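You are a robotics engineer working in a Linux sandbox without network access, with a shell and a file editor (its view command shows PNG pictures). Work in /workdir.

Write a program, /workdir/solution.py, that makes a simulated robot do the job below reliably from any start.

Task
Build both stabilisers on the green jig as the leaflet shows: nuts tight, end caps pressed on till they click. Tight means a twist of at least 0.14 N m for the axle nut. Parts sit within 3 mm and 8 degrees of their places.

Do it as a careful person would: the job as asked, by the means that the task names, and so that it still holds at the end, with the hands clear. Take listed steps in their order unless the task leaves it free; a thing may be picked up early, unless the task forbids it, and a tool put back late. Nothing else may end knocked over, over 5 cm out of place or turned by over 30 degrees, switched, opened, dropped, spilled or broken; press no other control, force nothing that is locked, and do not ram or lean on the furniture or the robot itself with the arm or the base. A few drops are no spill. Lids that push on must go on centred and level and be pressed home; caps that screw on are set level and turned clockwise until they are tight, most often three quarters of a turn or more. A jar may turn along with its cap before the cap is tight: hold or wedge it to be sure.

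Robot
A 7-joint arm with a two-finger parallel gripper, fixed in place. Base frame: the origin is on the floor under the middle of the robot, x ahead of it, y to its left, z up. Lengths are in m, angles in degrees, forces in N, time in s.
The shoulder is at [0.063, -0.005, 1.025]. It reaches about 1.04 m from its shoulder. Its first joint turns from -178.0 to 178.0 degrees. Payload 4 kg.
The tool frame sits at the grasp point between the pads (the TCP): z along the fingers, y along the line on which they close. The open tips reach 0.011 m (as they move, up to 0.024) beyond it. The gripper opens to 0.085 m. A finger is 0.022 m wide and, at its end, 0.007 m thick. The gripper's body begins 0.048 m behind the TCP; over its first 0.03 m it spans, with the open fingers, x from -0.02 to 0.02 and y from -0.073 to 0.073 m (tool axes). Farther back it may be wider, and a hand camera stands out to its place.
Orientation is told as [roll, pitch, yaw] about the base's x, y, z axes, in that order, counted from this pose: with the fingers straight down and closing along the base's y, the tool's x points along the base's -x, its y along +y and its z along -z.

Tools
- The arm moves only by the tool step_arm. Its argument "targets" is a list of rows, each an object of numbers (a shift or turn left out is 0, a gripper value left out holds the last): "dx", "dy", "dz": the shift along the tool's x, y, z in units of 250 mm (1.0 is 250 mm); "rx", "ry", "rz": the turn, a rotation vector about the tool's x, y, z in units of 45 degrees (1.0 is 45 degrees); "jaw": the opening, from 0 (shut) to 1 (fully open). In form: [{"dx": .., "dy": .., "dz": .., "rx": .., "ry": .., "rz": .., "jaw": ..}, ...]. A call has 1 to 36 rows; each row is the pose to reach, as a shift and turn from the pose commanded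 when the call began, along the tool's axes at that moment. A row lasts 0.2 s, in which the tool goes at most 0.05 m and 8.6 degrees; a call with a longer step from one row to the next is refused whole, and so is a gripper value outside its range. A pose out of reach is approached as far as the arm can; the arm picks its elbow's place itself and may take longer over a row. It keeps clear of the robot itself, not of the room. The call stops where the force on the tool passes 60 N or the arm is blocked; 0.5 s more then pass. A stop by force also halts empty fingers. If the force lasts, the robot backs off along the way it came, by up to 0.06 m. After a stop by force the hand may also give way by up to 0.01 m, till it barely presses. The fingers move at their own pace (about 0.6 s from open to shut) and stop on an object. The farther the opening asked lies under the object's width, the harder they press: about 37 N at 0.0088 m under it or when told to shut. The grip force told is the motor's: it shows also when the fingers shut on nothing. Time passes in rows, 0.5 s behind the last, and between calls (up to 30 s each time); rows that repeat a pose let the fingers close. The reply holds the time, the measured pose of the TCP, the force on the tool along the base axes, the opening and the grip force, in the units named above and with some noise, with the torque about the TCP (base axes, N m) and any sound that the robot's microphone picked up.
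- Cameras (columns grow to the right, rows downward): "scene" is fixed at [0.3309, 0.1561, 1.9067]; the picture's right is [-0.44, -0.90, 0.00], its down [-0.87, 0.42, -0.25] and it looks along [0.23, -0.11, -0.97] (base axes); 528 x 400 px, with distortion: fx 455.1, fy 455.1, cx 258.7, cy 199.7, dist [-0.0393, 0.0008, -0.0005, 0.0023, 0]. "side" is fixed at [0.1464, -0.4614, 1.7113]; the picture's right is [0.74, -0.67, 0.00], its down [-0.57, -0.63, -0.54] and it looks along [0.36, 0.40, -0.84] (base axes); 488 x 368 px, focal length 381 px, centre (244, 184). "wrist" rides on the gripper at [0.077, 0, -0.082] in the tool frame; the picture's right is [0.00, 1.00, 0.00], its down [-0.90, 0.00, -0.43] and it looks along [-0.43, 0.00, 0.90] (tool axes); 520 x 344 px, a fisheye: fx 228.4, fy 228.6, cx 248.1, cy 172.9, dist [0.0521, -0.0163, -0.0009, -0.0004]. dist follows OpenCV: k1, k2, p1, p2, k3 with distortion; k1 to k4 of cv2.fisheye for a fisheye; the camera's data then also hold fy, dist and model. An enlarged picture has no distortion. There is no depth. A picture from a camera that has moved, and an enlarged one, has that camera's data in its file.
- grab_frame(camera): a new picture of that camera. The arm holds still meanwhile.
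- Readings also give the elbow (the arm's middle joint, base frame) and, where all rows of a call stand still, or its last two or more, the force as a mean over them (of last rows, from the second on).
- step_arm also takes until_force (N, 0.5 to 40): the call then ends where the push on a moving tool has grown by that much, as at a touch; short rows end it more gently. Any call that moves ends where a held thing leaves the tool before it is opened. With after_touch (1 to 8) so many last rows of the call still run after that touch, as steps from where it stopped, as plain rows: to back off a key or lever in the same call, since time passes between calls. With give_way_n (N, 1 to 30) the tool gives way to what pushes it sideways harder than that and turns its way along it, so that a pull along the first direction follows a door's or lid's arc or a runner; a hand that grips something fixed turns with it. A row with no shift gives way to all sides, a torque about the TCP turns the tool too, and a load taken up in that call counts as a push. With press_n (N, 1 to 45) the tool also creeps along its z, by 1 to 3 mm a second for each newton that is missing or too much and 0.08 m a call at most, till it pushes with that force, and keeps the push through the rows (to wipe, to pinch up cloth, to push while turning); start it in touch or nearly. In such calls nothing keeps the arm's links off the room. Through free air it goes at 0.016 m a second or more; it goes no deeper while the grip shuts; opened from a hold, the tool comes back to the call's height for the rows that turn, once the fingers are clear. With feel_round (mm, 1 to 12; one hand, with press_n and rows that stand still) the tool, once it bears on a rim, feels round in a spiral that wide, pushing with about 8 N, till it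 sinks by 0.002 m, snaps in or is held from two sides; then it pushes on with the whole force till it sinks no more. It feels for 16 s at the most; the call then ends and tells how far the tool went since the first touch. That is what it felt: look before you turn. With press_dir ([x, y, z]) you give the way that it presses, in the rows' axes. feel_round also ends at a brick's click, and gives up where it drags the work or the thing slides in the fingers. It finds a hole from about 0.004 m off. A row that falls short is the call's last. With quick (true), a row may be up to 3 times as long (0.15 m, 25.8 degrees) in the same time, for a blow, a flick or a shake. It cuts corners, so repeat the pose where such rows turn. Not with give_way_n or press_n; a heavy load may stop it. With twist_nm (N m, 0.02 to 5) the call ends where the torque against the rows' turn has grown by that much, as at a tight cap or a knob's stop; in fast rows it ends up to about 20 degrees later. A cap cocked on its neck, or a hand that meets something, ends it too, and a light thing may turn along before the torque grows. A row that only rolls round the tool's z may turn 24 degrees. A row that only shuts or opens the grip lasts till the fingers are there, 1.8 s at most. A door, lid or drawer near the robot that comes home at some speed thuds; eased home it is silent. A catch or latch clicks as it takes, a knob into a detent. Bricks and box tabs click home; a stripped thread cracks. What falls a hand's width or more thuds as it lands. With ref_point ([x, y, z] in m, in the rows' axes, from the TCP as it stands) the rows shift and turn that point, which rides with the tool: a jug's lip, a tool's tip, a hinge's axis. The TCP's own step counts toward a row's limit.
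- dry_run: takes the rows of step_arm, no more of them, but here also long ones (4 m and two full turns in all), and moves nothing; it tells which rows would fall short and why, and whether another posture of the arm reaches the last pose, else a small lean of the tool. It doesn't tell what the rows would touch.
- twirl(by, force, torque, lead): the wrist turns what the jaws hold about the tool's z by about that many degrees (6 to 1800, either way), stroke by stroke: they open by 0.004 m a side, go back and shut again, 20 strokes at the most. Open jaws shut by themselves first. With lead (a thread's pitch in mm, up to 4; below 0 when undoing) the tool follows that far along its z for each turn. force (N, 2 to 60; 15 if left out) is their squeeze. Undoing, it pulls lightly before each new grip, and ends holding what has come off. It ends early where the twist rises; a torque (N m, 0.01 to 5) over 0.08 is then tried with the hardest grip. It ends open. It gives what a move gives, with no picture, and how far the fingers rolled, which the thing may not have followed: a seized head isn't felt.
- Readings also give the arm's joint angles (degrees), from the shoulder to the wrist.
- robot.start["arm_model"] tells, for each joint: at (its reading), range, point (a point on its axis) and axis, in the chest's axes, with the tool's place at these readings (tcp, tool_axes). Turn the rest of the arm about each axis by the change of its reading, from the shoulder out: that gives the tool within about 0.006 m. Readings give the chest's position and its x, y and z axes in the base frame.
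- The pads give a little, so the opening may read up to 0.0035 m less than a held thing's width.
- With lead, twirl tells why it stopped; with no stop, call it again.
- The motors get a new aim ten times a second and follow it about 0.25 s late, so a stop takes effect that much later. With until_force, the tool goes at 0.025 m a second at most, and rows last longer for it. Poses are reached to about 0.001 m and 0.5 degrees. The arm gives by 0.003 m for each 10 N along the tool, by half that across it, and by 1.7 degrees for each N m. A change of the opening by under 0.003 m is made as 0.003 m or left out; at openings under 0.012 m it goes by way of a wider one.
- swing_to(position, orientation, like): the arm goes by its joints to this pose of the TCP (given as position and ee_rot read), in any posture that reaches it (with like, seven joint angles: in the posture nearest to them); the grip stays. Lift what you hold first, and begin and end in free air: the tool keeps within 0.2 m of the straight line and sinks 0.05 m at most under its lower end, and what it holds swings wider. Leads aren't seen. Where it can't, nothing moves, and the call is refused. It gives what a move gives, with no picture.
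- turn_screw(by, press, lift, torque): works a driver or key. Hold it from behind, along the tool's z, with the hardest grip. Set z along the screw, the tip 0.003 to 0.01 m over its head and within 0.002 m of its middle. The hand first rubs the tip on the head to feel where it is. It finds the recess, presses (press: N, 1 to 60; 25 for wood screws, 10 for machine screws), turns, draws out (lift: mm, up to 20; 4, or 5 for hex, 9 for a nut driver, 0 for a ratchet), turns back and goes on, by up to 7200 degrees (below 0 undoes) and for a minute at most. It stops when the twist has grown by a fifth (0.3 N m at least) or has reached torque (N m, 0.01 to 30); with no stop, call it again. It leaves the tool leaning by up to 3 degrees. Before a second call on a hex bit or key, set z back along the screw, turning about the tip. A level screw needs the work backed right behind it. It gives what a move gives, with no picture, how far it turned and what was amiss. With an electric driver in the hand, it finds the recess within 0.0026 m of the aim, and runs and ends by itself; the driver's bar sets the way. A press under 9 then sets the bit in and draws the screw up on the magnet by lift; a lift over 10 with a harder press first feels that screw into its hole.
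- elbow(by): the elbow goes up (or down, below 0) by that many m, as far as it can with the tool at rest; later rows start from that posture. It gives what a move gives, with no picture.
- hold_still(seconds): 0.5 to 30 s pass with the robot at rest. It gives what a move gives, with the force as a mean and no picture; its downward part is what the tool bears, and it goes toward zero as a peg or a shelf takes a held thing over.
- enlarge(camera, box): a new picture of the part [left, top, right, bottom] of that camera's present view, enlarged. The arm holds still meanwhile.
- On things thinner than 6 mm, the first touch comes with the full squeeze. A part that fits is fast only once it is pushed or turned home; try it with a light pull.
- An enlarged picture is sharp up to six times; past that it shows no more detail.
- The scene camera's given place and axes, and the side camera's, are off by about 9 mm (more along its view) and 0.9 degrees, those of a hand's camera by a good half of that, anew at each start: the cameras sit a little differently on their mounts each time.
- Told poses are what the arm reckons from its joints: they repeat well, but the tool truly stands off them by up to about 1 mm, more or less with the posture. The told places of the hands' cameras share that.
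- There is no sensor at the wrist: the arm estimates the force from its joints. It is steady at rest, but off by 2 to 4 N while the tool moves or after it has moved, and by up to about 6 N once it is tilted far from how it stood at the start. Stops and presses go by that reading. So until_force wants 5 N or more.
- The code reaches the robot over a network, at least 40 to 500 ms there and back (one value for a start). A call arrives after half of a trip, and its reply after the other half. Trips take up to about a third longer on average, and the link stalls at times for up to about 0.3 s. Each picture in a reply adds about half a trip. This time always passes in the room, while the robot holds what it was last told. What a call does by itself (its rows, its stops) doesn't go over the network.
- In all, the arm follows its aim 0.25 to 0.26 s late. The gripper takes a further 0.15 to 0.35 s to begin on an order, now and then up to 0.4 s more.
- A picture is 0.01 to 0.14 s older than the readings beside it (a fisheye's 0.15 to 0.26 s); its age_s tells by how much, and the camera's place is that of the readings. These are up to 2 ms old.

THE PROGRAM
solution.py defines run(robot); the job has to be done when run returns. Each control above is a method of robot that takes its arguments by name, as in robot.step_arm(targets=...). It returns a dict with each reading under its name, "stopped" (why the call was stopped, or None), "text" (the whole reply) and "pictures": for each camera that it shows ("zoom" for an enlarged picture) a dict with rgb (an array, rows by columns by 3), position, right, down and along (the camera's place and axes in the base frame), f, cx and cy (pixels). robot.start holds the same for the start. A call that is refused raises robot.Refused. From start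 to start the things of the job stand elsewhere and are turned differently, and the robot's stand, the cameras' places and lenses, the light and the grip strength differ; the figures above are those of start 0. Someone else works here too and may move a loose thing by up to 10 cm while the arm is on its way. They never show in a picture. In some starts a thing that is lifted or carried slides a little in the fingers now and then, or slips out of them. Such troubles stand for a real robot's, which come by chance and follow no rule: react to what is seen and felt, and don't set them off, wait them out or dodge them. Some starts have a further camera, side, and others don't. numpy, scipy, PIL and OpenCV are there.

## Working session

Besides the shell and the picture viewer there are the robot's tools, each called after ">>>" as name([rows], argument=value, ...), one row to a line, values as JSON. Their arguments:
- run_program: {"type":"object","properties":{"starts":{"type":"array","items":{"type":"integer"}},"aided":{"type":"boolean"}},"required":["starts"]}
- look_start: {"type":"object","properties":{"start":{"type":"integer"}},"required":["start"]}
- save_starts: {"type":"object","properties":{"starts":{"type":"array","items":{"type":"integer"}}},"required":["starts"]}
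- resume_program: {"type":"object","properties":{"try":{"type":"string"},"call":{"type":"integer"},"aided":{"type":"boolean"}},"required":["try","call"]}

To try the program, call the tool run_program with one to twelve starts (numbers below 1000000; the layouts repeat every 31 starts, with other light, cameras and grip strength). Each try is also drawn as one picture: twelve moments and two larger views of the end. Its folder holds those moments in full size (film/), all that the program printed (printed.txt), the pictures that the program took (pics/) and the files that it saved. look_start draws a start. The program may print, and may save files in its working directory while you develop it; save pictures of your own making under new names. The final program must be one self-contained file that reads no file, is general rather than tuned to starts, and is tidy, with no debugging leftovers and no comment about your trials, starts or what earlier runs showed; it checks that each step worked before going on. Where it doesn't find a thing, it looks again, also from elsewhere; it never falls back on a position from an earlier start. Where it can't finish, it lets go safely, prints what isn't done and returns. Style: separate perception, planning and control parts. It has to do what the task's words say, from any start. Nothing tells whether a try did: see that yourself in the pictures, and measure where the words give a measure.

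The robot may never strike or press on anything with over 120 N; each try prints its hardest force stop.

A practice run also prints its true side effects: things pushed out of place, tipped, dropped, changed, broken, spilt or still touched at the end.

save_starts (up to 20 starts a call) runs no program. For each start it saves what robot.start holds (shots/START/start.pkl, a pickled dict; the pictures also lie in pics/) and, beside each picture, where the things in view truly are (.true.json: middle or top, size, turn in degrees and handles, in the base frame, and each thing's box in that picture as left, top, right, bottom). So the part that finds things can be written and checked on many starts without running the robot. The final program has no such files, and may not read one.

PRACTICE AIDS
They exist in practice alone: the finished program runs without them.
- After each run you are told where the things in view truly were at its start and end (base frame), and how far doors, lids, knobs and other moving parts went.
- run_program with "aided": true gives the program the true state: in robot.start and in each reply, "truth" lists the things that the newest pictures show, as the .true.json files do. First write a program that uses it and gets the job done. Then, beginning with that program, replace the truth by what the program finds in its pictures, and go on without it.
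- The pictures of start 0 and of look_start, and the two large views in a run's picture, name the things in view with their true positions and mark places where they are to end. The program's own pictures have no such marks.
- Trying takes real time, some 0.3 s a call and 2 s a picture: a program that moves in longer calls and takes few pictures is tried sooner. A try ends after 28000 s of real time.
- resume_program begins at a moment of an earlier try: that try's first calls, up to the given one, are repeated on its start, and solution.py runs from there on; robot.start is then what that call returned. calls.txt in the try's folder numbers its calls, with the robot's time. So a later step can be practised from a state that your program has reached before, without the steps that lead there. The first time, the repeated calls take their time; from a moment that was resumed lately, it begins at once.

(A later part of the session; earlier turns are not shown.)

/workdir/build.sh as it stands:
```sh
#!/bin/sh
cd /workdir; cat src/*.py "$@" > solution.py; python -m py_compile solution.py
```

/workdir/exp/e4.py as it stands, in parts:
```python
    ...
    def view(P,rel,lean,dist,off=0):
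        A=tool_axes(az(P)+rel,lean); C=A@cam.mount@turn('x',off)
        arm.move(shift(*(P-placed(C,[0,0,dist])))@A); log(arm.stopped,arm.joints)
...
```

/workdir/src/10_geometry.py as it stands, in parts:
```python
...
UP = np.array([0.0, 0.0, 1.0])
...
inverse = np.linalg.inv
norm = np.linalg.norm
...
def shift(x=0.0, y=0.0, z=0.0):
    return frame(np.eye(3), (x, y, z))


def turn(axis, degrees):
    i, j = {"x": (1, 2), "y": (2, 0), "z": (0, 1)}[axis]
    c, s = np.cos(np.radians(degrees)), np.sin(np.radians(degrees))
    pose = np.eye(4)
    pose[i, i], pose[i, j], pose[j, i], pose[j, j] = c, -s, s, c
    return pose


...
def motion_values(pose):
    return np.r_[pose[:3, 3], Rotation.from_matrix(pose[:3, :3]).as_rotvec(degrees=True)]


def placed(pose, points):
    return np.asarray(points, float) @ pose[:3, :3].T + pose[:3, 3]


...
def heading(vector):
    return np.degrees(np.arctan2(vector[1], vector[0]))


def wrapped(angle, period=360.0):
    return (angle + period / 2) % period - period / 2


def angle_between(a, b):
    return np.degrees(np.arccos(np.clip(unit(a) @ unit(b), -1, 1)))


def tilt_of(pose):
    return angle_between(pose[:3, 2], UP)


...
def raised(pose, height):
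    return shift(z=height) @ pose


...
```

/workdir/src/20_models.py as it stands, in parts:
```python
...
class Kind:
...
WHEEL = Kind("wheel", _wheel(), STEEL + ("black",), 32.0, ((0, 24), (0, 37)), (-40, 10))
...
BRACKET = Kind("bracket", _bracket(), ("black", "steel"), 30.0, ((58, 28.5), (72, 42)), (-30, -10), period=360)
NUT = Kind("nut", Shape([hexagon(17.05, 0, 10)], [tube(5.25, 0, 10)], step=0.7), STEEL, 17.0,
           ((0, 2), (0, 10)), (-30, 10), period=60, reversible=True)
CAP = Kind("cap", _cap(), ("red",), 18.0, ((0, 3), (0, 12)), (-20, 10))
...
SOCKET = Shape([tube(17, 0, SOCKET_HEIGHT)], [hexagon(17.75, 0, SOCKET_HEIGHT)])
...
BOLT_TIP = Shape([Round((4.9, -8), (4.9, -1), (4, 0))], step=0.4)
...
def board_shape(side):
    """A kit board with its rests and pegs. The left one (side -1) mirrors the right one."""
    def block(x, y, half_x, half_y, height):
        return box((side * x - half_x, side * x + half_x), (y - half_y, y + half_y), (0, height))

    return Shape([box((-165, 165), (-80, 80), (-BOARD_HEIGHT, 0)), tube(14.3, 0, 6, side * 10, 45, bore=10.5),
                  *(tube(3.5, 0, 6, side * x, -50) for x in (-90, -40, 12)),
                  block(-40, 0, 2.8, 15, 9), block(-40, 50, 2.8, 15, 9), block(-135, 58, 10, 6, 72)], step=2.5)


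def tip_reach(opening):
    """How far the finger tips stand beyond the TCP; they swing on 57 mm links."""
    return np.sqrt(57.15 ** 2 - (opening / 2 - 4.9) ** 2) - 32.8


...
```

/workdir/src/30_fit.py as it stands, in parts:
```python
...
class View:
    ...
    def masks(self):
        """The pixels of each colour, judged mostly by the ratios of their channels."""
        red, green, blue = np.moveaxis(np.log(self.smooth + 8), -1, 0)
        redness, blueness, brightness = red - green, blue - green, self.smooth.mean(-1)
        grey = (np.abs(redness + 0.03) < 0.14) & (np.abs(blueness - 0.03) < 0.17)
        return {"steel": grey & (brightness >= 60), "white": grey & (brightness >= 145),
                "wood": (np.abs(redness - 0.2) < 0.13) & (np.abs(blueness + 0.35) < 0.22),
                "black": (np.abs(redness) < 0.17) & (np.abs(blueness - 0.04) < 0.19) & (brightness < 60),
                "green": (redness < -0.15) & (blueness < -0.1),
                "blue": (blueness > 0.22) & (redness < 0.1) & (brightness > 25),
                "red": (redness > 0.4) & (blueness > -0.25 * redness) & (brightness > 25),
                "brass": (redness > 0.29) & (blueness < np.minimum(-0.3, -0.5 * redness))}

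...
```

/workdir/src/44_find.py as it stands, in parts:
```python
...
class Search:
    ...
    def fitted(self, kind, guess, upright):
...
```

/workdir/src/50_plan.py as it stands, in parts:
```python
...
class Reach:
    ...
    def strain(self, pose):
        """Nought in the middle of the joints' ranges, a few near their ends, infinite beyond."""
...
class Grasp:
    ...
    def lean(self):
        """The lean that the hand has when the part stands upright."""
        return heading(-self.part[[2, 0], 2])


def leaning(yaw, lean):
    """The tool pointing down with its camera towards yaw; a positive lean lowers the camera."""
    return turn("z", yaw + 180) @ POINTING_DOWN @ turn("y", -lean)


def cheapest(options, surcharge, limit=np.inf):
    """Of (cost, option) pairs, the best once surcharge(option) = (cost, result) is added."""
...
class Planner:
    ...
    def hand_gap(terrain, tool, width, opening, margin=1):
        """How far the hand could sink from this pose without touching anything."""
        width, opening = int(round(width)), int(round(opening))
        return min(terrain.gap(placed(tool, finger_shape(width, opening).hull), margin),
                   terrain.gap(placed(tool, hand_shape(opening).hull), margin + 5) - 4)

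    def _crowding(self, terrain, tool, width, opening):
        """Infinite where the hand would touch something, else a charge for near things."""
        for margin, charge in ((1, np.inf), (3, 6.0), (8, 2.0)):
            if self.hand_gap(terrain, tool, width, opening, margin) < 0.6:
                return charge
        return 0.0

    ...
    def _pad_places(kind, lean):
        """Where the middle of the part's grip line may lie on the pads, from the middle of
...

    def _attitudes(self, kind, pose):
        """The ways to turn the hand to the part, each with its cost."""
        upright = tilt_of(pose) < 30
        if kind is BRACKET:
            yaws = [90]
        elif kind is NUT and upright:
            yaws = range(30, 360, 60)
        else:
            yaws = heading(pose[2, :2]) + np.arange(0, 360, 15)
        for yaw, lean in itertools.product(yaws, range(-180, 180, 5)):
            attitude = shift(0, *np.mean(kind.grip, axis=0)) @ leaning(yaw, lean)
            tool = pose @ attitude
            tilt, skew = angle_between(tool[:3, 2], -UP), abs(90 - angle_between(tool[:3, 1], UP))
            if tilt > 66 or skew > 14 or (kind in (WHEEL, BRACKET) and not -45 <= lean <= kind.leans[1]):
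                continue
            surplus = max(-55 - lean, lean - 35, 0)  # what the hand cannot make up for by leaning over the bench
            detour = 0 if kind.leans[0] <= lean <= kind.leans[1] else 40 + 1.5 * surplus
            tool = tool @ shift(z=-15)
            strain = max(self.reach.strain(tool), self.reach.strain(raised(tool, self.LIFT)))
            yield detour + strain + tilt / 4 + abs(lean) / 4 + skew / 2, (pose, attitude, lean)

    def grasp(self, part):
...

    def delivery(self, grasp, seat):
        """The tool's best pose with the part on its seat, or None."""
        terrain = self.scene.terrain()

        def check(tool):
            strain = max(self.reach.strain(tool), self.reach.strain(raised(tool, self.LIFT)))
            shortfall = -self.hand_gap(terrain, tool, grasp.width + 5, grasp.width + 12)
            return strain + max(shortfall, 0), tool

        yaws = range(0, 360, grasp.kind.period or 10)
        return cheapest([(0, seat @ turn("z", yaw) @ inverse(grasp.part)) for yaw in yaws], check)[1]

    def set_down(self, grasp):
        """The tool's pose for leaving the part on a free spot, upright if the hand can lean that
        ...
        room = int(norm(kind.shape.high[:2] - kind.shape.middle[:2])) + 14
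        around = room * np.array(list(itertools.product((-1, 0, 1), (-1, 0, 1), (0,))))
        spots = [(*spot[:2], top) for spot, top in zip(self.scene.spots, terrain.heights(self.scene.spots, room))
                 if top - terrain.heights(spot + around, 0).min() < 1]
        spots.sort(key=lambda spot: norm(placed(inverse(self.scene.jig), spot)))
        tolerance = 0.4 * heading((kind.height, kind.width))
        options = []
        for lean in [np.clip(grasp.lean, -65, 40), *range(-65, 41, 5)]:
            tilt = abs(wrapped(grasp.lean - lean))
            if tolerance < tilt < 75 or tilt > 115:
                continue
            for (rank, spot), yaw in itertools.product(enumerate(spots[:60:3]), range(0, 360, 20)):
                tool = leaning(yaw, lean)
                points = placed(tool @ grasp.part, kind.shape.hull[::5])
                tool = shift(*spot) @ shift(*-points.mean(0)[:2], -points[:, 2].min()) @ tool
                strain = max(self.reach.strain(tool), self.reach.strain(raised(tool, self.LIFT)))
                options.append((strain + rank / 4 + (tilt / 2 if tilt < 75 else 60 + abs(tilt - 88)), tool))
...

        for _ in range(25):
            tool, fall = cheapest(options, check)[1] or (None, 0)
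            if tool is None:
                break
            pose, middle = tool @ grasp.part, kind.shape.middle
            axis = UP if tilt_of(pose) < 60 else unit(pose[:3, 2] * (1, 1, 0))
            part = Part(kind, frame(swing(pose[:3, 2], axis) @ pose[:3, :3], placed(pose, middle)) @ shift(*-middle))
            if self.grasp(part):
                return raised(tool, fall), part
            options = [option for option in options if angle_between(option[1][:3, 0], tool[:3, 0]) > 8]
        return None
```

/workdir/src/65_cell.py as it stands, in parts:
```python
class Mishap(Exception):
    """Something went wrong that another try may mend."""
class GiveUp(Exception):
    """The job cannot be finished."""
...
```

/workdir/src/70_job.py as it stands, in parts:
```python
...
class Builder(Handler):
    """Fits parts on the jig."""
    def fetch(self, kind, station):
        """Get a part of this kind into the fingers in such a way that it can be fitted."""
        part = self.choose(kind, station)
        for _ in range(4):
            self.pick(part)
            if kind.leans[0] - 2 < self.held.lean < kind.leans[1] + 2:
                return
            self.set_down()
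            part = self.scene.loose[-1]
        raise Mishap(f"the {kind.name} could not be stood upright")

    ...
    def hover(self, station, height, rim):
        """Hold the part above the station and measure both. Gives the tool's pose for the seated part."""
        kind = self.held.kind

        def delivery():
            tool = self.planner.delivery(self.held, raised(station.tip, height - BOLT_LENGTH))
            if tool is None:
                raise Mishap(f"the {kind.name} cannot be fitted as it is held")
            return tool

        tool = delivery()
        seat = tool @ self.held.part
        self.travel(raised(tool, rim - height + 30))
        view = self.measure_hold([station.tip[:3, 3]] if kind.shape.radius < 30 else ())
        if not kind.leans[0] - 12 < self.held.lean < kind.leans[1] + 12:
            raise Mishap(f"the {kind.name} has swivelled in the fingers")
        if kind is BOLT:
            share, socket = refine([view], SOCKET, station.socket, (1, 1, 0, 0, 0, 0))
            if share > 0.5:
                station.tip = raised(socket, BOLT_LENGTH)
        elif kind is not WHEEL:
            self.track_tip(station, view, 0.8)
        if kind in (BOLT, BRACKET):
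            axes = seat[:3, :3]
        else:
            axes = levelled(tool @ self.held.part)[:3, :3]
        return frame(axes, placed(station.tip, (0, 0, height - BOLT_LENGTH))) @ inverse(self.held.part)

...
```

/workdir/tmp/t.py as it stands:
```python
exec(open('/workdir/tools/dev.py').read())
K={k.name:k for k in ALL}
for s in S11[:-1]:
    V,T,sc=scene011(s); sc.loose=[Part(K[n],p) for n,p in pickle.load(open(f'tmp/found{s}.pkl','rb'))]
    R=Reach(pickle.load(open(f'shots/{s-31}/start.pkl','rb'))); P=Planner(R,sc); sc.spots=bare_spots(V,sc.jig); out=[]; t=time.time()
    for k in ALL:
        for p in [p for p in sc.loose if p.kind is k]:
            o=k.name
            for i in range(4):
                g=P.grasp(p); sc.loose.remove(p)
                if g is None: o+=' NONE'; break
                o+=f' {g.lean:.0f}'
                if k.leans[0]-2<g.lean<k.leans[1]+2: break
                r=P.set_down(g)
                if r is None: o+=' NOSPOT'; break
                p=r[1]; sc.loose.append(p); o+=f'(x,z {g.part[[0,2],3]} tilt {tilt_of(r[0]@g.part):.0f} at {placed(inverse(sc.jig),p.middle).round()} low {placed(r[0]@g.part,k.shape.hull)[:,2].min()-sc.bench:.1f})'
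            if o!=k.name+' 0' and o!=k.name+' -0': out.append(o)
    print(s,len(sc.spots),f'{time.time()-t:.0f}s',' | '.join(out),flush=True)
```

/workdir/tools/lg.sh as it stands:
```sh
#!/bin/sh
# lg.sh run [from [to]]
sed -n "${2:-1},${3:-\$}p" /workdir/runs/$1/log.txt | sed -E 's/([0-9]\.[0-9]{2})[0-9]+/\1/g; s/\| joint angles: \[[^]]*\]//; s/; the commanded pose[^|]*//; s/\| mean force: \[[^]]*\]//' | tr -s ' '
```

View /workdir/tmp/a.png

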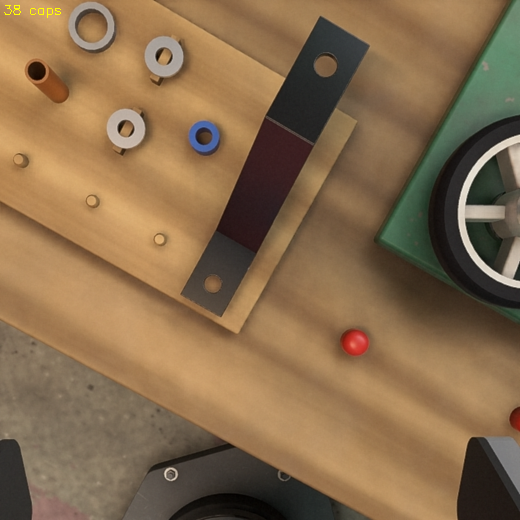

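```bash
cd /workdir && python - <<'E'
p='/workdir/src/30_fit.py'; s=open(p).read()
s=s.replace('"black": (np.abs(redness) < 0.17) & (np.abs(blueness - 0.04) < 0.19) & (brightness < 60),','"black": (np.abs(blueness - 0.1) < 0.25) & (brightness < np.where(np.abs(redness) < 0.17, 60, 42)),')
open(p,'w').write(s)
p='/workdir/src/20_models.py'; s=open(p).read()
s=s.replace("block(-40, 50, 2.8, 15, 9), block(-135, 58, 10, 6, 72)]","block(-40, 50, 2.8, 15, 9),\n                  block(-135, -45, 10, 12, 12), block(-135, 58, 10, 6, 72)]")
open(p,'w').write(s)
p='/workdir/src/50_plan.py'; s=open(p).read()
s=s.replace('''        return heading(-self.part[[2, 0], 2])
''','''        return heading(-self.part[[2, 0], 2])

    def allows_fitting(self, tolerance=2.0):
        least, most = self.kind.leans
        return least - tolerance < self.lean < most + tolerance and abs(self.part[1, 2]) < 0.5
''')
a=s.index("    def _attitudes"); b=s.index("    def delivery")
s=s[:a]+'''    def _effort(self, tool):
        """A charge for how awkward it is to grasp with the finger tips at this pose."""
        tilt, skew = angle_between(tool[:3, 2], -UP), abs(90 - angle_between(tool[:3, 1], UP))
        if tilt > 66 or skew > 14:
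            return np.inf
        return self._strain(tool @ shift(z=-15)) + tilt / 4 + skew / 2

    def _strain(self, tool):
        return max(self.reach.strain(tool), self.reach.strain(raised(tool, self.LIFT)))

    def _side_grips(self, kind, pose):
        """The ways to take the part across its axis: (cost, (part, attitude, width, pad places))."""
        upright = tilt_of(pose) < 30
        width = 2 * kind.shape.high[1] if kind is NUT and not upright else kind.width
        if kind is BRACKET:
            yaws = [90]
        elif kind is NUT and upright:
            yaws = range(30, 360, 60)
        else:
            yaws = heading(pose[2, :2]) + np.arange(0, 360, 15)
        for lean in range(-45, kind.leans[1] + 1, 5) if kind in (WHEEL, BRACKET) else range(-180, 180, 5):
            surplus = max(-55 - lean, lean - 35, 0)  # more than the hand can undo over the bench
            detour = 0 if kind.leans[0] <= lean <= kind.leans[1] else 40 + 1.5 * surplus
            places = self._pad_places(kind, lean)
            for yaw in yaws:
                attitude = pose @ shift(0, *np.mean(kind.grip, axis=0)) @ leaning(yaw, lean)
                yield detour + abs(lean) / 4 + self._effort(attitude), (pose, attitude, width, places)

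    def _end_grips(self, part):
        """The ways to take a lying part by its ends, which only serves to get it out of a corner."""
        kind, axis = part.kind, heading(part.pose[:3, 2])
        places = [(abs(across) - 3 * bite + 15, (across, bite))
                  for across in (0, -4, 4) for bite in np.arange(5, 4 - kind.width / 2, -1)]
        for side, lean in itertools.product((-90, 90), range(-50, 31, 10)):
            attitude = shift(*part.middle) @ leaning(axis + side, lean)
            yield 130 + self._effort(attitude), (part.pose, attitude, kind.height, places)

    def grasp(self, part):
        """The best grasp of a loose part, or None."""
        kind, terrain = part.kind, self.scene.terrain(part)

        def settle(grip):
            pose, attitude, width, places = grip

            def check(choice):
                (across, bite), spare = choice
                tool = attitude @ shift(-across, 0, bite - tip_reach(width))
                grasp = Grasp(kind, tool, inverse(tool) @ pose, width, width + spare)
                return self._crowding(terrain, tool, width, grasp.opening), grasp

            return cheapest([(cost + (16 - spare) / 2, (place, spare)) for cost, place in places for spare in (16, 8)],
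                            check)

        grips = list(self._side_grips(kind, part.pose))
        if kind.reversible:
            grips += self._side_grips(kind, part.pose @ shift(z=kind.height) @ turn("x", 180))
            if abs(tilt_of(part.pose) - 90) < 10:
                grips += self._end_grips(part)
        return cheapest(grips, settle)[1]

'''+s[b:]
s=s.replace('''            strain = max(self.reach.strain(tool), self.reach.strain(raised(tool, self.LIFT)))
            shortfall = -self.hand_gap(terrain, tool, grasp.width + 5, grasp.width + 12)
            return strain + max''','''            shortfall = -self.hand_gap(terrain, tool, grasp.width + 5, grasp.width + 12)
            return self._strain(tool) + max''')
s=s.replace("tilt = abs(wrapped(grasp.lean - lean))","tilt = tilt_of(leaning(0, lean) @ grasp.part)")
s=s.replace('''                strain = max(self.reach.strain(tool), self.reach.strain(raised(tool, self.LIFT)))
                options.append((strain + rank / 4 + (tilt / 2 if tilt < 75 else 60 + abs(tilt - 88)), tool))''','''                charge = tilt / 2 if tilt < 75 else 60 + abs(tilt - 88)
                options.append((self._strain(tool) + rank / 4 + charge, tool))''')
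s=s.replace('''            if self.grasp(part):
                return raised(tool, fall), part
            options = [option for option in options if angle_between(option[1][:3, 0], tool[:3, 0]) > 8]''','''            again = self.grasp(part)
            if again and (again.allows_fitting() or axis is not UP):
                return raised(tool, fall), part
            options = [(cost, other) for cost, other in options
                       if angle_between(other[:3, 1], tool[:3, 1]) > 8 or norm((other - tool)[:3, 3]) > 40]''')
open(p,'w').write(s)
p='/workdir/src/70_job.py'; s=open(p).read()
s=s.replace("if kind.leans[0] - 2 < self.held.lean < kind.leans[1] + 2:","if self.held.allows_fitting():").replace("if not kind.leans[0] - 12 < self.held.lean < kind.leans[1] + 12:","if not self.held.allows_fitting(12):")
open(p,'w').write(s)
E
sed -i 's/if k.leans\[0\]-2<g.lean<k.leans\[1\]+2: break/if g.allows_fitting(): break/; s/for s in S11\[:-1\]/for s in (38,41,44,45,46)/' tmp/t.py
sed -i 's/^    R=Reach/    if s==41: c=[p for p in sc.loose if p.kind is CAP][1]; c.pose=c.pose@shift(z=18)@turn("x",180)\n    R=Reach/' tmp/t.py; python tmp/t.py
cat > exp/devhead.py <<'E'

import pickle as _pk, time as _time, sys as _sys, re as _re, traceback as _tb
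_LOG=open('log.txt','w'); _T0=_time.time(); _VF=open('views.pkl','wb'); _EF=open('events.pkl','wb')
np.set_printoptions(precision=1,suppress=True,linewidth=200)
class _S: t=0; n=0; call=0; cell=None
def log(*a): print(f'[{_time.time()-_T0:.0f} t{_S.t:.0f} c{_S.call} v{_S.n-1}]',*[f'{x:.2f}' if isinstance(x,(float,np.floating)) else x for x in a],file=_LOG,flush=True)
def _ev(**k): _pk.dump(k,_EF); _EF.flush()
def _snap(sc): return dict(jig=sc.jig,boards=[(1 if s is board_shape(1) else -1,p) for s,p in sc.boards],spots=sc.spots,loose=[(p.kind.name,p.pose) for p in sc.loose],fitted=[(p.kind.name,p.pose) for p in sc.fitted],stations=[(s.name,s.socket,s.tip) for s in sc.stations])
def _j(p): return placed(inverse(_S.cell.scene.jig),p)
def _rel(a,b): return np.r_[b[:3,3]-a[:3,3],motion_values(b@inverse(a))[3:]]
def _wrap(owner,name,after,before=None):
    f=owner[name] if isinstance(owner,dict) else getattr(owner,name)
    def _w(*a,**k):
        b=before(*a,**k) if before else None
        r=f(*a,**k)
        if after: after(r,b,*a,**k)
        return r
    owner.__setitem__(name,_w) if isinstance(owner,dict) else setattr(owner,name,_w)
def _a(v,b,self,*a):
    f=_sys._getframe(2)
    while f.f_code.co_name in('look','<lambda>','_w','look_at'): f=f.f_back
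    v.n=_S.n; _S.n+=1; _S.call+=1; c=_S.cell
    _pk.dump(dict(pose=v.pose,tool=v.tool,focal=v.focal,centre=v.centre,tag=f.f_code.co_name,args=a,opening=self.arm.opening,joints=self.arm.joints,corr=self.correction,mount=self.given_mount,gains=self.gains,call=_S.call,scene=_snap(c.scene)),_VF); _VF.flush()
_wrap(Camera,'look',_a)
def _a(r,b,self,reply):
    _S.t=reply['t']; _S.call+=hasattr(self,'aim')
    x=' | '.join(l for l in reply['text'].split('\n') if not l.startswith(('t:','position','ee_rot','elbow','chest','joint','wrist_force','moment','grip_width','finger_force','mean force','pictures')))
    if x and hasattr(self,'aim'): log('   said:',x[:260],self.force,'op',self.opening)
_wrap(Arm,'_read',_a)
_wrap(Cell,'__init__',None,lambda self,r: setattr(_S,'cell',self))
_wrap(Cell,'unwind',lambda r,b,s: log('unwind',b,s.arm.joints),lambda s:s.arm.joints)
_wrap(Arm,'raise_elbow',lambda r,b,s: log('elbow',b,s.arm.joints),lambda s:s.arm.joints)
_wrap(Arm,'wiggle',lambda r,b,s,p,ra,tw: log('   wiggle',ra,tw,'dz',s.pose[2,3]-b,s.force),lambda s,*a:s.pose[2,3])
G=globals()
_wrap(G,'calibrate',lambda r,b,s: log('cal',len(s),motion_values(r[0]),r[2]))
def _pp(p): return f"{p.kind.name} {p.score:.2f}"+(f"/t{tilt_of(p.pose):.0f}" if tilt_of(p.pose)>3 else '')+f"@{','.join(str(int(x)) for x in _j(p.middle)[:2])}"
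_wrap(G,'find_parts',lambda r,b,v,*a: log('found',len(v),'views',len(r),' '.join(map(_pp,r))))
def _a(r,b,views,part,*a): log(' pinpoint',_pp(r),'z',_j(r.pose[:3,3])[2],r.middle-part.middle); _ev(what='pinpoint',views=[v.n for v in views],kind=r.kind.name,guess=part.pose,pose=r.pose,score=r.score)
_wrap(G,'pinpoint',_a)
def _a(r,b,views,kind,e,*a): T=inverse(views[0].tool); log(' held',kind.name,r.score,_rel(T@e,T@r.pose)); _ev(what='held',views=[v.n for v in views],kind=kind.name,guess=e,pose=r.pose,score=r.score)
_wrap(G,'find_held',_a)
def _a(r,b,view,kind,e,*a): log(' onbolt',kind.name,r.score,_rel(e,r.pose)); _ev(what='onbolt',views=[view.n],kind=kind.name,guess=e,pose=r.pose,score=r.score)
_wrap(G,'find_on_bolt',_a)
_wrap(G,'turned_to_head',lambda r,b,v,p,*a: log('  head',heading((inverse(p)@r)[:3,0])))
def _a(r,b,views,shape,pose,*a,**k):
    if shape in (BOLT_TIP,SOCKET) and _S.cell.scene.stations:
        n='tip' if shape is BOLT_TIP else 'socket'; log('  '+n,r[0],min(((r[1]-s.socket)[:2,3] for s in _S.cell.scene.stations),key=norm)); _ev(what=n,views=[v.n for v in views],kind=n,guess=pose,pose=r[1],score=r[0])
_wrap(G,'refine',_a)
_wrap(Handler,'pick',lambda r,b,s,p: log(' picked lean',s.held.lean,s.held.part[:3,3],'op',s.arm.opening,s.arm.squeeze,s.arm.joints))
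_wrap(Handler,'set_down',lambda r,b,s: log(' set down',_pp(s.scene.loose[-1])))
_wrap(Handler,'let_go',None,lambda s,o,*a: s.held and log('  let go at',_j((s.arm.pose@s.held.part)[:3,3]),'tilt',tilt_of(s.arm.pose@s.held.part),s.arm.force))
_wrap(Builder,'enter',lambda r,b,s,t,*a: log('  enter',r,(s.arm.pose@s.held.part-t@s.held.part)[:3,3],s.arm.force))
_wrap(Builder,'fit',None,lambda s,k,h,st: log('FIT',k.name,st.name))
Mishap.__init__=lambda s,m: log('MISHAP',m)
GiveUp.__init__=lambda s,m: log('GIVEUP',m)
_run=run
def run(robot):
    try: _run(robot)
    except BaseException: log('CRASH',_tb.format_exc()); raise
    log('END')
E
cat > exp/short.py <<'E'
def _skip(self,nut,station,seat): pass
Builder.tighten=_skip
_fit=Builder.fit
def _fit2(self,kind,height,station):
    if kind is not CAP: return _fit(self,kind,height,station)
    log('FIT cap (fetch only)'); self.fetch(kind,station); self.set_down(); self.scene.fitted.append(self.scene.loose.pop())
Builder.fit=_fit2
E
./build.sh exp/devhead.py exp/short.py
```

```text
38 398 13s bolt -20(x,z [-16.07  55.59] tilt 0 at [  20. -140.   22.] low 0.0) 0 | wheel -10 | wheel -10 | washer -5 | bracket -10 | bracket -10 | nut -95(x,z [-13.98  18.61] tilt 90 at [  20. -140.  -13.] low 0.0) -60(x,z [-2.2  23.14] tilt 0 at [-180.   80.  -17.] low 9.2) -20
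41 382 15s wheel -5 | spacer -55(x,z [-2.73 24.18] tilt 20 at [  20. -140.  -13.] low 2.5) 0 | bracket -10 | bracket -10 | cap -140(x,z [-1.82 13.46] tilt 90 at [201.  20. -13.] low 9.2) -80(x,z [-7.39 22.51] tilt 90 at [  20. -139.  -13.] low 0.0) -60(x,z [-3.5  22.95] tilt 15 at [200.  20. -11.] low 4.9) 0
44 422 11s bolt -55(x,z [-38.5   51.42] tilt 0 at [180.  20.  22.] low 0.0) 0 | wheel -25 | bracket -10 | bracket -10 | nut -5
45 379 10s bush -10 | wheel -5 | washer -10 | washer -5 | spacer NONE | bracket -10 | bracket -10 | cap -60(x,z [-3.5  23.95] tilt 0 at [180. 100. -13.] low 7.7) -15
46 401 15s bolt -80(x,z [-46.29  27.51] tilt 90 at [  17. -130.  -11.] low -0.2) -55(x,z [-32.5   48.42] tilt 0 at [200.  20.  22.] low -0.0) 0 | wheel -25 | spacer -55(x,z [ 0.27 24.18] tilt 0 at [180. 100. -16.] low 10.2) -10 | bracket -10 | bracket -10 | nut -70(x,z [-11.64  25.19] tilt 10 at [180.  40. -16.] low -0.0) 0
```

>>> run_program(starts=[34,40,44,46])

```text
start 34: the program ran to its end; ended at 913 s after 531 calls; force stops 0; side effects: none; picture: runs/012_start34/film.png
truly, at the start (base frame, m): stabiliser jig middle [0.456, 0.484, 0.818], turned -45.0 degrees; axle bolt middle [0.067, 0.644, 0.796], turned 57.0 degrees; brass bush middle [0.115, 0.66, 0.771], turned -46.0 degrees; stabiliser wheel middle [-0.024, 0.697, 0.77], turned -118.0 degrees; wide washer middle [0.188, 0.658, 0.762], turned -46.0 degrees; wide washer middle [0.152, 0.623, 0.762], turned -46.0 degrees; spacer middle [0.198, 0.605, 0.758], turned 54.0 degrees; cranked bracket middle [0.225, 0.561, 0.796], turned -46.0 degrees; axle bolt middle [0.755, 0.03, 0.784], turned -66.0 degrees; brass bush middle [0.627, 0.171, 0.771], turned -43.0 degrees; stabiliser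 wheel middle [0.636, 0.054, 0.77], turned 41.0 degrees; wide washer middle [0.624, 0.243, 0.762], turned -43.0 degrees; wide washer middle [0.59, 0.207, 0.762], turned -43.0 degrees; spacer middle [0.452, 0.164, 0.746], turned 12.0 degrees; cranked bracket middle [0.527, 0.278, 0.796], turned -43.0 degrees; axle nut middle [0.135, 0.468, 0.745], turned -4.0 degrees
truly, at the end (base frame, m): stabiliser jig middle [0.456, 0.484, 0.818], turned -45.0 degrees; axle bolt middle [0.372, 0.502, 0.807], turned 75.0 degrees; brass bush middle [0.371, 0.501, 0.79], turned -72.0 degrees; stabiliser wheel middle [0.371, 0.502, 0.79], turned -163.0 degrees; wide washer middle [0.372, 0.501, 0.811], turned -43.0 degrees; wide washer middle [0.371, 0.501, 0.829], turned -51.0 degrees; spacer middle [0.371, 0.501, 0.818], turned -32.0 degrees; cranked bracket middle [0.419, 0.55, 0.856], turned -45.0 degrees; axle bolt middle [0.473, 0.4, 0.807], turned 15.0 degrees; brass bush middle [0.473, 0.401, 0.79], turned -19.0 degrees; stabiliser wheel middle [0.474, 0.4, 0.79], turned 77.0 degrees; wide washer middle [0.473, 0.401, 0.829], turned -37.0 degrees; spacer middle [0.473, 0.4, 0.818], turned 37.0 degrees; cranked bracket middle [0.521, 0.448, 0.856], turned -45.0 degrees; axle nut middle [0.372, 0.502, 0.844], turned -45.0 degrees; end cap middle [0.302, 0.415, 0.749], turned 48.0 degrees
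Trying again: the fingers missed the nut.
Both stabilisers are built.

start 40: the program ran to its end; ended at 923 s after 547 calls; force stops 0; side effects: none; picture: runs/012_start40/film.png
truly, at the start (base frame, m): stabiliser jig middle [0.456, 0.414, 0.818], turned -45.0 degrees; axle bolt middle [0.238, 0.602, 0.784], turned 166.0 degrees; brass bush middle [0.126, 0.574, 0.771], turned -45.0 degrees; stabiliser wheel middle [0.05, 0.674, 0.77], turned 50.0 degrees; wide washer middle [0.198, 0.573, 0.762], turned -45.0 degrees; wide washer middle [0.163, 0.537, 0.762], turned -45.0 degrees; spacer middle [0.265, 0.368, 0.746], turned 103.0 degrees; cranked bracket middle [0.236, 0.477, 0.796], turned -45.0 degrees; axle bolt middle [0.532, 0.111, 0.796], turned -142.0 degrees; brass bush middle [0.617, 0.083, 0.771], turned -45.0 degrees; stabiliser wheel middle [0.658, -0.023, 0.77], turned -166.0 degrees; wide washer middle [0.615, 0.156, 0.762], turned -45.0 degrees; wide washer middle [0.58, 0.12, 0.762], turned -45.0 degrees; spacer middle [0.466, 0.088, 0.746], turned 6.0 degrees; cranked bracket middle [0.519, 0.194, 0.796], turned -45.0 degrees; axle nut middle [0.272, 0.3, 0.745], turned -37.0 degrees
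truly, at the end (base frame, m): stabiliser jig middle [0.456, 0.414, 0.818], turned -45.0 degrees; axle bolt middle [0.372, 0.431, 0.807], turned 136.0 degrees; brass bush middle [0.372, 0.431, 0.79], turned -69.0 degrees; stabiliser wheel middle [0.372, 0.431, 0.79], turned 13.0 degrees; wide washer middle [0.372, 0.431, 0.811], turned -55.0 degrees; wide washer middle [0.372, 0.431, 0.829], turned -59.0 degrees; spacer middle [0.372, 0.43, 0.818], turned 108.0 degrees; cranked bracket middle [0.42, 0.479, 0.856], turned -45.0 degrees; axle bolt middle [0.474, 0.329, 0.807], turned -105.0 degrees; brass bush middle [0.474, 0.329, 0.79], turned -10.0 degrees; stabiliser wheel middle [0.473, 0.329, 0.79], turned -122.0 degrees; wide washer middle [0.474, 0.329, 0.829], turned -39.0 degrees; spacer middle [0.474, 0.329, 0.818], turned 2.0 degrees; cranked bracket middle [0.521, 0.376, 0.856], turned -45.0 degrees; axle nut middle [0.372, 0.431, 0.844], turned -45.0 degrees; end cap middle [0.372, 0.273, 0.749], turned 9.0 degrees
Trying again: the wheel slipped out of the fingers.
Trying again: the fingers missed the nut.
Trying again: the nut slipped out of the fingers.
Both stabilisers are built.

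start 44: the program crashed; ended at 842 s after 562 calls; force stops 0; side effects: st cap0 on the floor; picture: runs/012_start44/film.png
truly, at the start (base frame, m): stabiliser jig middle [0.456, 0.484, 0.818], turned -45.0 degrees; axle bolt middle [0.028, 0.549, 0.747], turned -78.0 degrees; brass bush middle [0.124, 0.651, 0.771], turned -48.0 degrees; stabiliser wheel middle [-0.009, 0.75, 0.769], turned 68.0 degrees; wide washer middle [0.196, 0.647, 0.762], turned -48.0 degrees; wide washer middle [0.159, 0.613, 0.762], turned -48.0 degrees; spacer middle [0.277, 0.414, 0.746], turned 176.0 degrees; cranked bracket middle [0.229, 0.549, 0.796], turned -48.0 degrees; axle bolt middle [0.414, 0.335, 0.784], turned 70.0 degrees; brass bush middle [0.617, 0.154, 0.771], turned -45.0 degrees; stabiliser wheel middle [0.614, 0.02, 0.768], turned 61.0 degrees; wide washer middle [0.615, 0.226, 0.762], turned -45.0 degrees; wide washer middle [0.58, 0.191, 0.762], turned -45.0 degrees; spacer middle [0.472, 0.147, 0.746], turned -14.0 degrees; cranked bracket middle [0.519, 0.264, 0.796], turned -45.0 degrees; axle nut middle [0.071, 0.501, 0.745], turned 153.0 degrees
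truly, at the end (base frame, m): stabiliser jig middle [0.456, 0.484, 0.818], turned -45.0 degrees; axle bolt middle [0.473, 0.4, 0.807], turned -45.0 degrees; brass bush middle [0.372, 0.501, 0.79], turned -72.0 degrees; stabiliser wheel middle [0.371, 0.502, 0.79], turned 42.0 degrees; wide washer middle [0.371, 0.502, 0.811], turned -43.0 degrees; wide washer middle [0.372, 0.501, 0.829], turned -46.0 degrees; spacer middle [0.371, 0.501, 0.818], turned 161.0 degrees; cranked bracket middle [0.419, 0.549, 0.856], turned -45.0 degrees; axle bolt middle [0.372, 0.502, 0.807], turned 75.0 degrees; brass bush middle [0.473, 0.399, 0.79], turned -24.0 degrees; stabiliser wheel middle [0.473, 0.4, 0.79], turned 57.0 degrees; wide washer middle [0.474, 0.4, 0.811], turned -26.0 degrees; wide washer middle [0.474, 0.4, 0.829], turned -23.0 degrees; spacer middle [0.473, 0.4, 0.818], turned -20.0 degrees; cranked bracket middle [0.52, 0.447, 0.856], turned -45.0 degrees; axle nut middle [0.372, 0.502, 0.844], turned 135.0 degrees
Trying again: the bracket slipped out of the fingers.
Trying again: the cap slipped out of the fingers.
Traceback (most recent call last):
  File "solution.py", line 1817, in run
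    try: _run(robot)
         ~~~~^^^^^^^
  File "solution.py", line 1754, in run
    persist(builder, builder.fit, kind, height, builder.scene.stations[number])
    ~~~~~~~^^^^^^^^^^^^^^^^^^^^^^^^^^^^^^^^^^^^^^^^^^^^^^^^^^^^^^^^^^^^^^^^^^^^
  File "solution.py", line 1740, in persist
    return action(*arguments)
  File "solution.py", line 1825, in _fit2
    log('FIT cap (fetch only)'); self.fetch(kind,station); self.set_down(); self.scene.fitted.append(self.scene.loose.pop())
                                 ~~~~~~~~~~^^^^^^^^^^^^^^
  File "solution.py", line 1573, in fetch
    part = self.choose(kind, station)
  File "solution.py", line 1463, in choose
    self.survey(attempt)
    ~~~~~~~~~~~^^^^^^^^^
  File "solution.py", line 1446, in survey
    views = [view for x in np.linspace(start, -start, 7) for view in self.photograph(x, ys, lean)]
                                                                     ~~~~~~~~~~~~~~~^^^^^^^^^^^^^
  File "solution.py", line 1428, in photograph
    self.view_from(middle, 400, wrapped(heading(jig[:3, 1]) - self.reach.bearing(middle)), lean)
    ~~~~~~~~~~~~~~^^^^^^^^^^^^^^^^^^^^^^^^^^^^^^^^^^^^^^^^^^^^^^^^^^^^^^^^^^^^^^^^^^^^^^^^^^^^^^
  File "solution.py", line 1379, in view_from
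    self.travel(self.planner.viewpoint(self.camera.mount, point, distance, roll, lean))
    ~~~~~~~~~~~^^^^^^^^^^^^^^^^^^^^^^^^^^^^^^^^^^^^^^^^^^^^^^^^^^^^^^^^^^^^^^^^^^^^^^^^
  File "solution.py", line 1359, in travel
    arm.raise_elbow()
    ~~~~~~~~~~~~~~~^^
  File "solution.py", line 1773, in _w
    b=before(*a,**k) if before else None
      ~~~~~~^^^^^^^^
  File "solution.py", line 1791, in <lambda>
    _wrap(Arm,'raise_elbow',lambda r,b,s: log('elbow',b,s.arm.joints),lambda s:s.arm.joints)
                                                                               ^^^^^
AttributeError: 'Arm' object has no attribute 'arm'. Did you mean: 'aim'?

start 46: the program crashed; ended at 620 s after 293 calls; force stops 0; side effects: none; picture: runs/012_start46/film.png
truly, at the start (base frame, m): stabiliser jig middle [0.456, 0.484, 0.818], turned -45.0 degrees; axle bolt middle [0.168, 0.783, 0.77], turned 62.0 degrees; brass bush middle [0.129, 0.636, 0.771], turned -46.0 degrees; stabiliser wheel middle [0.017, 0.784, 0.766], turned 38.0 degrees; wide washer middle [0.201, 0.634, 0.762], turned -46.0 degrees; wide washer middle [0.165, 0.599, 0.762], turned -46.0 degrees; spacer middle [0.15, 0.446, 0.746], turned -22.0 degrees; cranked bracket middle [0.238, 0.537, 0.796], turned -46.0 degrees; axle bolt middle [0.451, 0.126, 0.784], turned 22.0 degrees; brass bush middle [0.619, 0.161, 0.771], turned -42.0 degrees; stabiliser wheel middle [0.684, 0.102, 0.77], turned -42.0 degrees; wide washer middle [0.613, 0.233, 0.762], turned -42.0 degrees; wide washer middle [0.58, 0.195, 0.762], turned -42.0 degrees; spacer middle [0.56, 0.081, 0.749], turned -42.0 degrees; cranked bracket middle [0.515, 0.266, 0.796], turned -42.0 degrees; axle nut middle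 [0.274, 0.335, 0.745], turned -71.0 degrees
truly, at the end (base frame, m): stabiliser jig middle [0.456, 0.484, 0.818], turned -45.0 degrees; axle bolt middle [0.317, 0.625, 0.784], turned -175.0 degrees; brass bush middle [0.129, 0.636, 0.771], turned -46.0 degrees; stabiliser wheel middle [0.017, 0.784, 0.766], turned 38.0 degrees; wide washer middle [0.201, 0.634, 0.762], turned -46.0 degrees; wide washer middle [0.165, 0.599, 0.762], turned -46.0 degrees; spacer middle [0.15, 0.446, 0.746], turned -22.0 degrees; cranked bracket middle [0.238, 0.537, 0.796], turned -46.0 degrees; axle bolt middle [0.451, 0.126, 0.784], turned 22.0 degrees; brass bush middle [0.619, 0.161, 0.771], turned -42.0 degrees; stabiliser wheel middle [0.684, 0.102, 0.77], turned -42.0 degrees; wide washer middle [0.613, 0.233, 0.762], turned -42.0 degrees; wide washer middle [0.58, 0.195, 0.762], turned -42.0 degrees; spacer middle [0.56, 0.081, 0.749], turned -42.0 degrees; cranked bracket middle [0.515, 0.266, 0.796], turned -42.0 degrees; axle nut middle [0.274, 0.335, 0.745], turned -71.0 degrees
Trying again: the fingers missed the bolt.
Trying again: the fingers missed the bolt.
Trying again: the fingers missed the bolt.
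Trying again: the fingers missed the bolt.
Trying again: the bolt is no longer where it was seen.
Trying again: the bolt slipped out of the fingers.
Traceback (most recent call last):
  File "solution.py", line 1817, in run
    try: _run(robot)
         ~~~~^^^^^^^
  File "solution.py", line 1754, in run
    persist(builder, builder.fit, kind, height, builder.scene.stations[number])
    ~~~~~~~^^^^^^^^^^^^^^^^^^^^^^^^^^^^^^^^^^^^^^^^^^^^^^^^^^^^^^^^^^^^^^^^^^^^
  File "solution.py", line 1740, in persist
    return action(*arguments)
  File "solution.py", line 1824, in _fit2
    if kind is not CAP: return _fit(self,kind,height,station)
                               ~~~~^^^^^^^^^^^^^^^^^^^^^^^^^^
  File "solution.py", line 1774, in _w
    r=f(*a,**k)
  File "solution.py", line 1717, in fit
    self.fetch(kind, station)
    ~~~~~~~~~~^^^^^^^^^^^^^^^
  File "solution.py", line 1575, in fetch
    self.pick(part)
    ~~~~~~~~~^^^^^^
  File "solution.py", line 1774, in _w
    r=f(*a,**k)
  File "solution.py", line 1506, in pick
    self.examine(part)
    ~~~~~~~~~~~~^^^^^^
  File "solution.py", line 1482, in examine
    self.view_from(part.middle, 190 + shape.radius, roll - np.copysign(70, roll), 0)
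    ~~~~~~~~~~~~~~^^^^^^^^^^^^^^^^^^^^^^^^^^^^^^^^^^^^^^^^^^^^^^^^^^^^^^^^^^^^^^^^^^
  File "solution.py", line 1379, in view_from
    self.travel(self.planner.viewpoint(self.camera.mount, point, distance, roll, lean))
    ~~~~~~~~~~~^^^^^^^^^^^^^^^^^^^^^^^^^^^^^^^^^^^^^^^^^^^^^^^^^^^^^^^^^^^^^^^^^^^^^^^^
  File "solution.py", line 1359, in travel
    arm.raise_elbow()
    ~~~~~~~~~~~~~~~^^
  File "solution.py", line 1773, in _w
    b=before(*a,**k) if before else None
      ~~~~~~^^^^^^^^
  File "solution.py", line 1791, in <lambda>
    _wrap(Arm,'raise_elbow',lambda r,b,s: log('elbow',b,s.arm.joints),lambda s:s.arm.joints)
                                                                               ^^^^^
AttributeError: 'Arm' object has no attribute 'arm'. Did you mean: 'aim'?
```

```bash
cd /workdir; ls runs | tail -4; for r in runs/012*; do echo $r; grep -E "MISHAP|GIVEUP|END" $r/log.txt; grep -A30 CRASH $r/log.txt | tail -8; done
```

```text
012_start34
012_start40
012_start44
012_start46
runs/012_start34
[889 t808 c465 v90] MISHAP the fingers missed the nut
[1005 t913 c531 v102] END
runs/012_start40
[369 t297 c167 v43] MISHAP the wheel slipped out of the fingers
[888 t789 c465 v91] MISHAP the fingers missed the nut
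[911 t813 c481 v95] MISHAP the nut slipped out of the fingers
[1039 t923 c547 v107] END
runs/012_start44
[708 t570 c364 v74] MISHAP the bracket slipped out of the fingers
[951 t772 c505 v98] MISHAP the cap slipped out of the fingers
  File "solution.py", line 1379, in view_from
    self.travel(self.planner.viewpoint(self.camera.mount, point, distance, roll, lean))
    ~~~~~~~~~~~^^^^^^^^^^^^^^^^^^^^^^^^^^^^^^^^^^^^^^^^^^^^^^^^^^^^^^^^^^^^^^^^^^^^^^^^
  File "solution.py", line 1359, in travel
    arm.raise_elbow()
    ~~~~~~~~~~~~~~~^^
  File "solution.py", line 1773, in _w
    b=before(*a,**k) if before else None
runs/012_start46
[267 t180 c91 v33] MISHAP the fingers missed the bolt
[311 t216 c108 v37] MISHAP the fingers missed the bolt
[348 t250 c124 v41] MISHAP the fingers missed the bolt
[386 t287 c140 v45] MISHAP the fingers missed the bolt
[455 t351 c170 v53] MISHAP the bolt is no longer where it was seen
[645 t526 c250 v71] MISHAP the bolt slipped out of the fingers
    self.examine(part)
    ~~~~~~~~~~~~^^^^^^
  File "solution.py", line 1482, in examine
    self.view_from(part.middle, 190 + shape.radius, roll - np.copysign(70, roll), 0)
    ~~~~~~~~~~~~~~^^^^^^^^^^^^^^^^^^^^^^^^^^^^^^^^^^^^^^^^^^^^^^^^^^^^^^^^^^^^^^^^^^
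  File "solution.py", line 1379, in view_from
    self.travel(self.planner.viewpoint(self.camera.mount, point, distance, roll, lean))
    ~~~~~~~~~~~^^^^^^^^^^^^^^^^^^^^^^^^^^^^^^^^^^^^^^^^^^^^^^^^^^^^^^^^^^^^^^^^^^^^^^^^
```

```bash
cd /workdir && sed -i "s/log('elbow',b,s.arm.joints),lambda s:s.arm.joints/log('elbow',b,s.joints),lambda s:s.joints/" exp/devhead.py
sh tools/lg.sh 012_start40 | cut -c1-230 | sed -E 's/^\[[0-9]+ /[/' | awk 'NR<75'
```

```text
[t8 c2 v-1] unwind [ 75.5 19.4 -0.5 86.7 0.2 73.8 104. ] [75.9 14. -0.2 94.1 0.3 46.9 -0.1]
[t50 c28 v9] cal 8 [ 1.3 2.5 -3.4 -0.1 -0.1 -0.3] 0.04
[t79 c56 v23] found 14 views 18 bracket 0.83@-200,-112 bracket 0.82@200,-112 wheel 0.76@-471,-104 wheel 0.70@450,-167 washer 0.95@294,-121 washer 0.95@-295,-71 washer 0.95@294,-71 washer 0.95@-295,-121 spacer 0.83@237,-224 spa
[t79 c56 v23] FIT bolt left
[t119 c62 v25] head 28.00
[t119 c62 v25] pinpoint bolt 0.69@-287,-21 z -21.48 [ 0.4 -0.1 -0.1]
[t130 c67 v25] picked lean -0.10 [ 0.1 0. 58.2] op 9.60 43.50 [70.4 54.7 -6.9 60.3 6.4 65.3 -1. ]
[t135 c70 v26] held bolt 0.59 [ 0.2 0.4 -0.6 0.1 -0.4 -0. ]
[t135 c71 v27] head 18.00
[t135 c71 v27] socket 0.72 [0.3 0.1]
[t142 c75 v27] enter True [-0.1 -0. -4.5] [ 0.7 -1.1 -3. ]
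[t143 c76 v27] let go at [-72.1 -47.4 1.8] tilt 0.19 [ 0.7 -1. -0.2]
[t149 c81 v28] tip 0.54 [ 0. -0.3]
[t149 c81 v28] FIT bolt right
[t159 c87 v30] head 1.00
[t159 c87 v30] pinpoint bolt 0.68@268,-161 z -9.83 [ 0.6 -0.3 -0.1]
[t170 c92 v30] picked lean -0.20 [-0.3 0. 57.7] op 9.60 42.30 [18.6 36.8 9. 95.8 -7.6 47.7 3. ]
[t174 c95 v31] held bolt 0.53 [-0.1 0.4 -1.1 0. -0.6 0. ]
[t174 c96 v32] head -23.00
[t174 c96 v32] socket 0.71 [ 0.4 -0.1]
[t182 c100 v32] enter True [ 0.1 -0.1 -4.7] [ 0.7 0.2 -2.9]
[t182 c101 v32] let go at [ 72.3 -47.6 1.9] tilt 0.17 [-0.8 -1.3 1.5]
[t189 c106 v33] tip 0.53 [-0. -0.8]
[t189 c106 v33] FIT bush left
[t199 c112 v35] pinpoint bush 0.79@-346,-120 z -10.01 [ 0.4 0.2 -0.2]
[t209 c117 v35] picked lean -0.10 [-0.3 0. 42.2] op 14.10 42.50 [78.3 48.7 -9.7 74.7 8.8 57.2 -1.7]
[t214 c120 v36] held bush 0.65 [ 0.9 0.3 -0.5 0.4 -0.1 0. ]
[t214 c120 v36] tip 0.46 [ 0.4 -0.2]
[t220 c124 v36] enter True [ 0.6 0.2 -4.3] [ 1.5 0.3 -0.8]
[t224 c125 v36] let go at [-71.9 -47.1 10.1] tilt 0.20 [ 1.5 -0.4 2.1]
[t230 c130 v37] tip 0.47 [ 0.3 -1. ]
[t230 c130 v37] onbolt bush 0.82 [ 0.9 0.8 4.2 -0.3 0.1 0.5]
[t230 c130 v37] FIT bush right
[t241 c136 v39] pinpoint bush 0.80@347,-121 z -9.69 [ 0.5 -0.4 0.2]
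[t252 c141 v39] picked lean -0.00 [-0.5 0. 42.9] op 14.10 42.70 [12.9 46.4 8.4 78.7 -7.4 55.4 4.2]
[t256 c144 v40] held bush 0.68 [-0. 0.3 -0.4 0.5 -0.1 0. ]
[t256 c144 v40] tip 0.44 [ 0.1 -0.6]
[t262 c148 v40] enter True [ 0.6 0.3 -4.3] [ 2. 0.6 -2. ]
[t266 c149 v40] said: stopped in row 2: the force on the tool changed by as much as was asked
[t268 c150 v40] let go at [ 72.6 -47.6 10.1] tilt 0.20 [ 0.8 0. -1.9]
[t274 c155 v41] tip 0.45 [-0.3 -0.8]
[t274 c155 v41] onbolt bush 0.79 [ 0.6 0.5 2.6 -0.1 0.1 -0. ]
[t274 c155 v41] FIT wheel left
[t283 c161 v43] pinpoint wheel 0.74@-470,-103 z -9.23 [ 0.3 -0.2 -0. ]
[t297 c167 v43] said: stopped in row 4: the held thing left the tool
[t297 c167 v43] MISHAP the wheel slipped out of the fingers
[t297 c167 v43] FIT wheel left
[t300 c171 v45] found 2 views 1 wheel 0.80@-470,-103
[t312 c177 v47] pinpoint wheel 0.74@-470,-103 z -9.34 [0.2 0. 0.4]
[t325 c183 v47] picked lean 0.30 [ 0. 0. 47.7] op 30.90 42.90 [88.3 62.4 -7.6 43. 7.2 75.2 -0.4]
[t330 c186 v48] held wheel 0.70 [ 0.4 0.4 0.1 0.3 -0.3 -0. ]
[t338 c190 v48] enter True [ 0.1 0.2 -4.7] [ 0.2 -1.3 -3.2]
[t343 c193 v48] enter True [-0.2 0.2 -4.9] [-0.2 0.2 -2.9]
[t345 c194 v48] let go at [-71.1 -48.2 10.2] tilt 0.05 [ 0.8 -0.6 2.1]
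[t351 c199 v49] tip 0.42 [ 0.2 -0.4]
[t351 c199 v49] onbolt wheel 0.82 [ 0.4 0.6 1.6 -0.3 0.4 -0. ]
[t351 c199 v49] FIT wheel right
[t361 c205 v51] pinpoint wheel 0.75@451,-166 z -9.26 [ 0.8 -0.2 -0.2]
[t375 c211 v51] picked lean 0.10 [ 0.4 0. 47.8] op 32.10 42.50 [ 4.5 50.5 14.2 69.2 -12.6 61.8 6.4]
[t380 c214 v52] held wheel 0.68 [-0.7 0.5 0.2 -0.1 -0.3 -0. ]
[t387 c218 v52] enter True [ 0.7 0.2 -5.2] [-0.7 0.4 -2.4]
[t392 c221 v52] enter True [-0.4 -0. -4.6] [ 0.4 0.1 -2.8]
[t395 c222 v52] let go at [ 71.7 -49. 9.8] tilt 0.18 [ 2.3 -1.9 1.1]
[t401 c227 v53] tip 0.59 [-0.3 -0.9]
[t401 c227 v53] onbolt wheel 0.83 [-0.5 0.2 1.7 -0.3 0.5 -0.1]
[t401 c227 v53] FIT washer left
[t411 c233 v55] pinpoint washer 0.86@-294,-71 z -1.73 [ 0.2 -0.4 -1.7]
[t424 c239 v55] picked lean -0.00 [-0. 0. 20.6] op 23.10 43.20 [ 76.3 50.5 0.1 72.7 -0.2 56.7 -20.1]
[t428 c242 v56] held washer 0.71 [ 0.4 0.5 -1.3 -1. -0.1 -0. ]
[t428 c242 v56] tip 0.35 [ 0.3 -0.6]
[t434 c246 v56] enter True [-0.1 0.1 -4.6] [ 1.2 1.1 -2.7]
[t437 c247 v56] let go at [-71.4 -48. 51.5] tilt 0.11 [ 1.7 -1.2 -2.6]
[t442 c252 v57] tip 0.41 [ 0.3 -0.5]
[t442 c252 v57] onbolt washer 0.77 [ 0.2 0.1 0.2 -0.4 0.5 -0. ]
```

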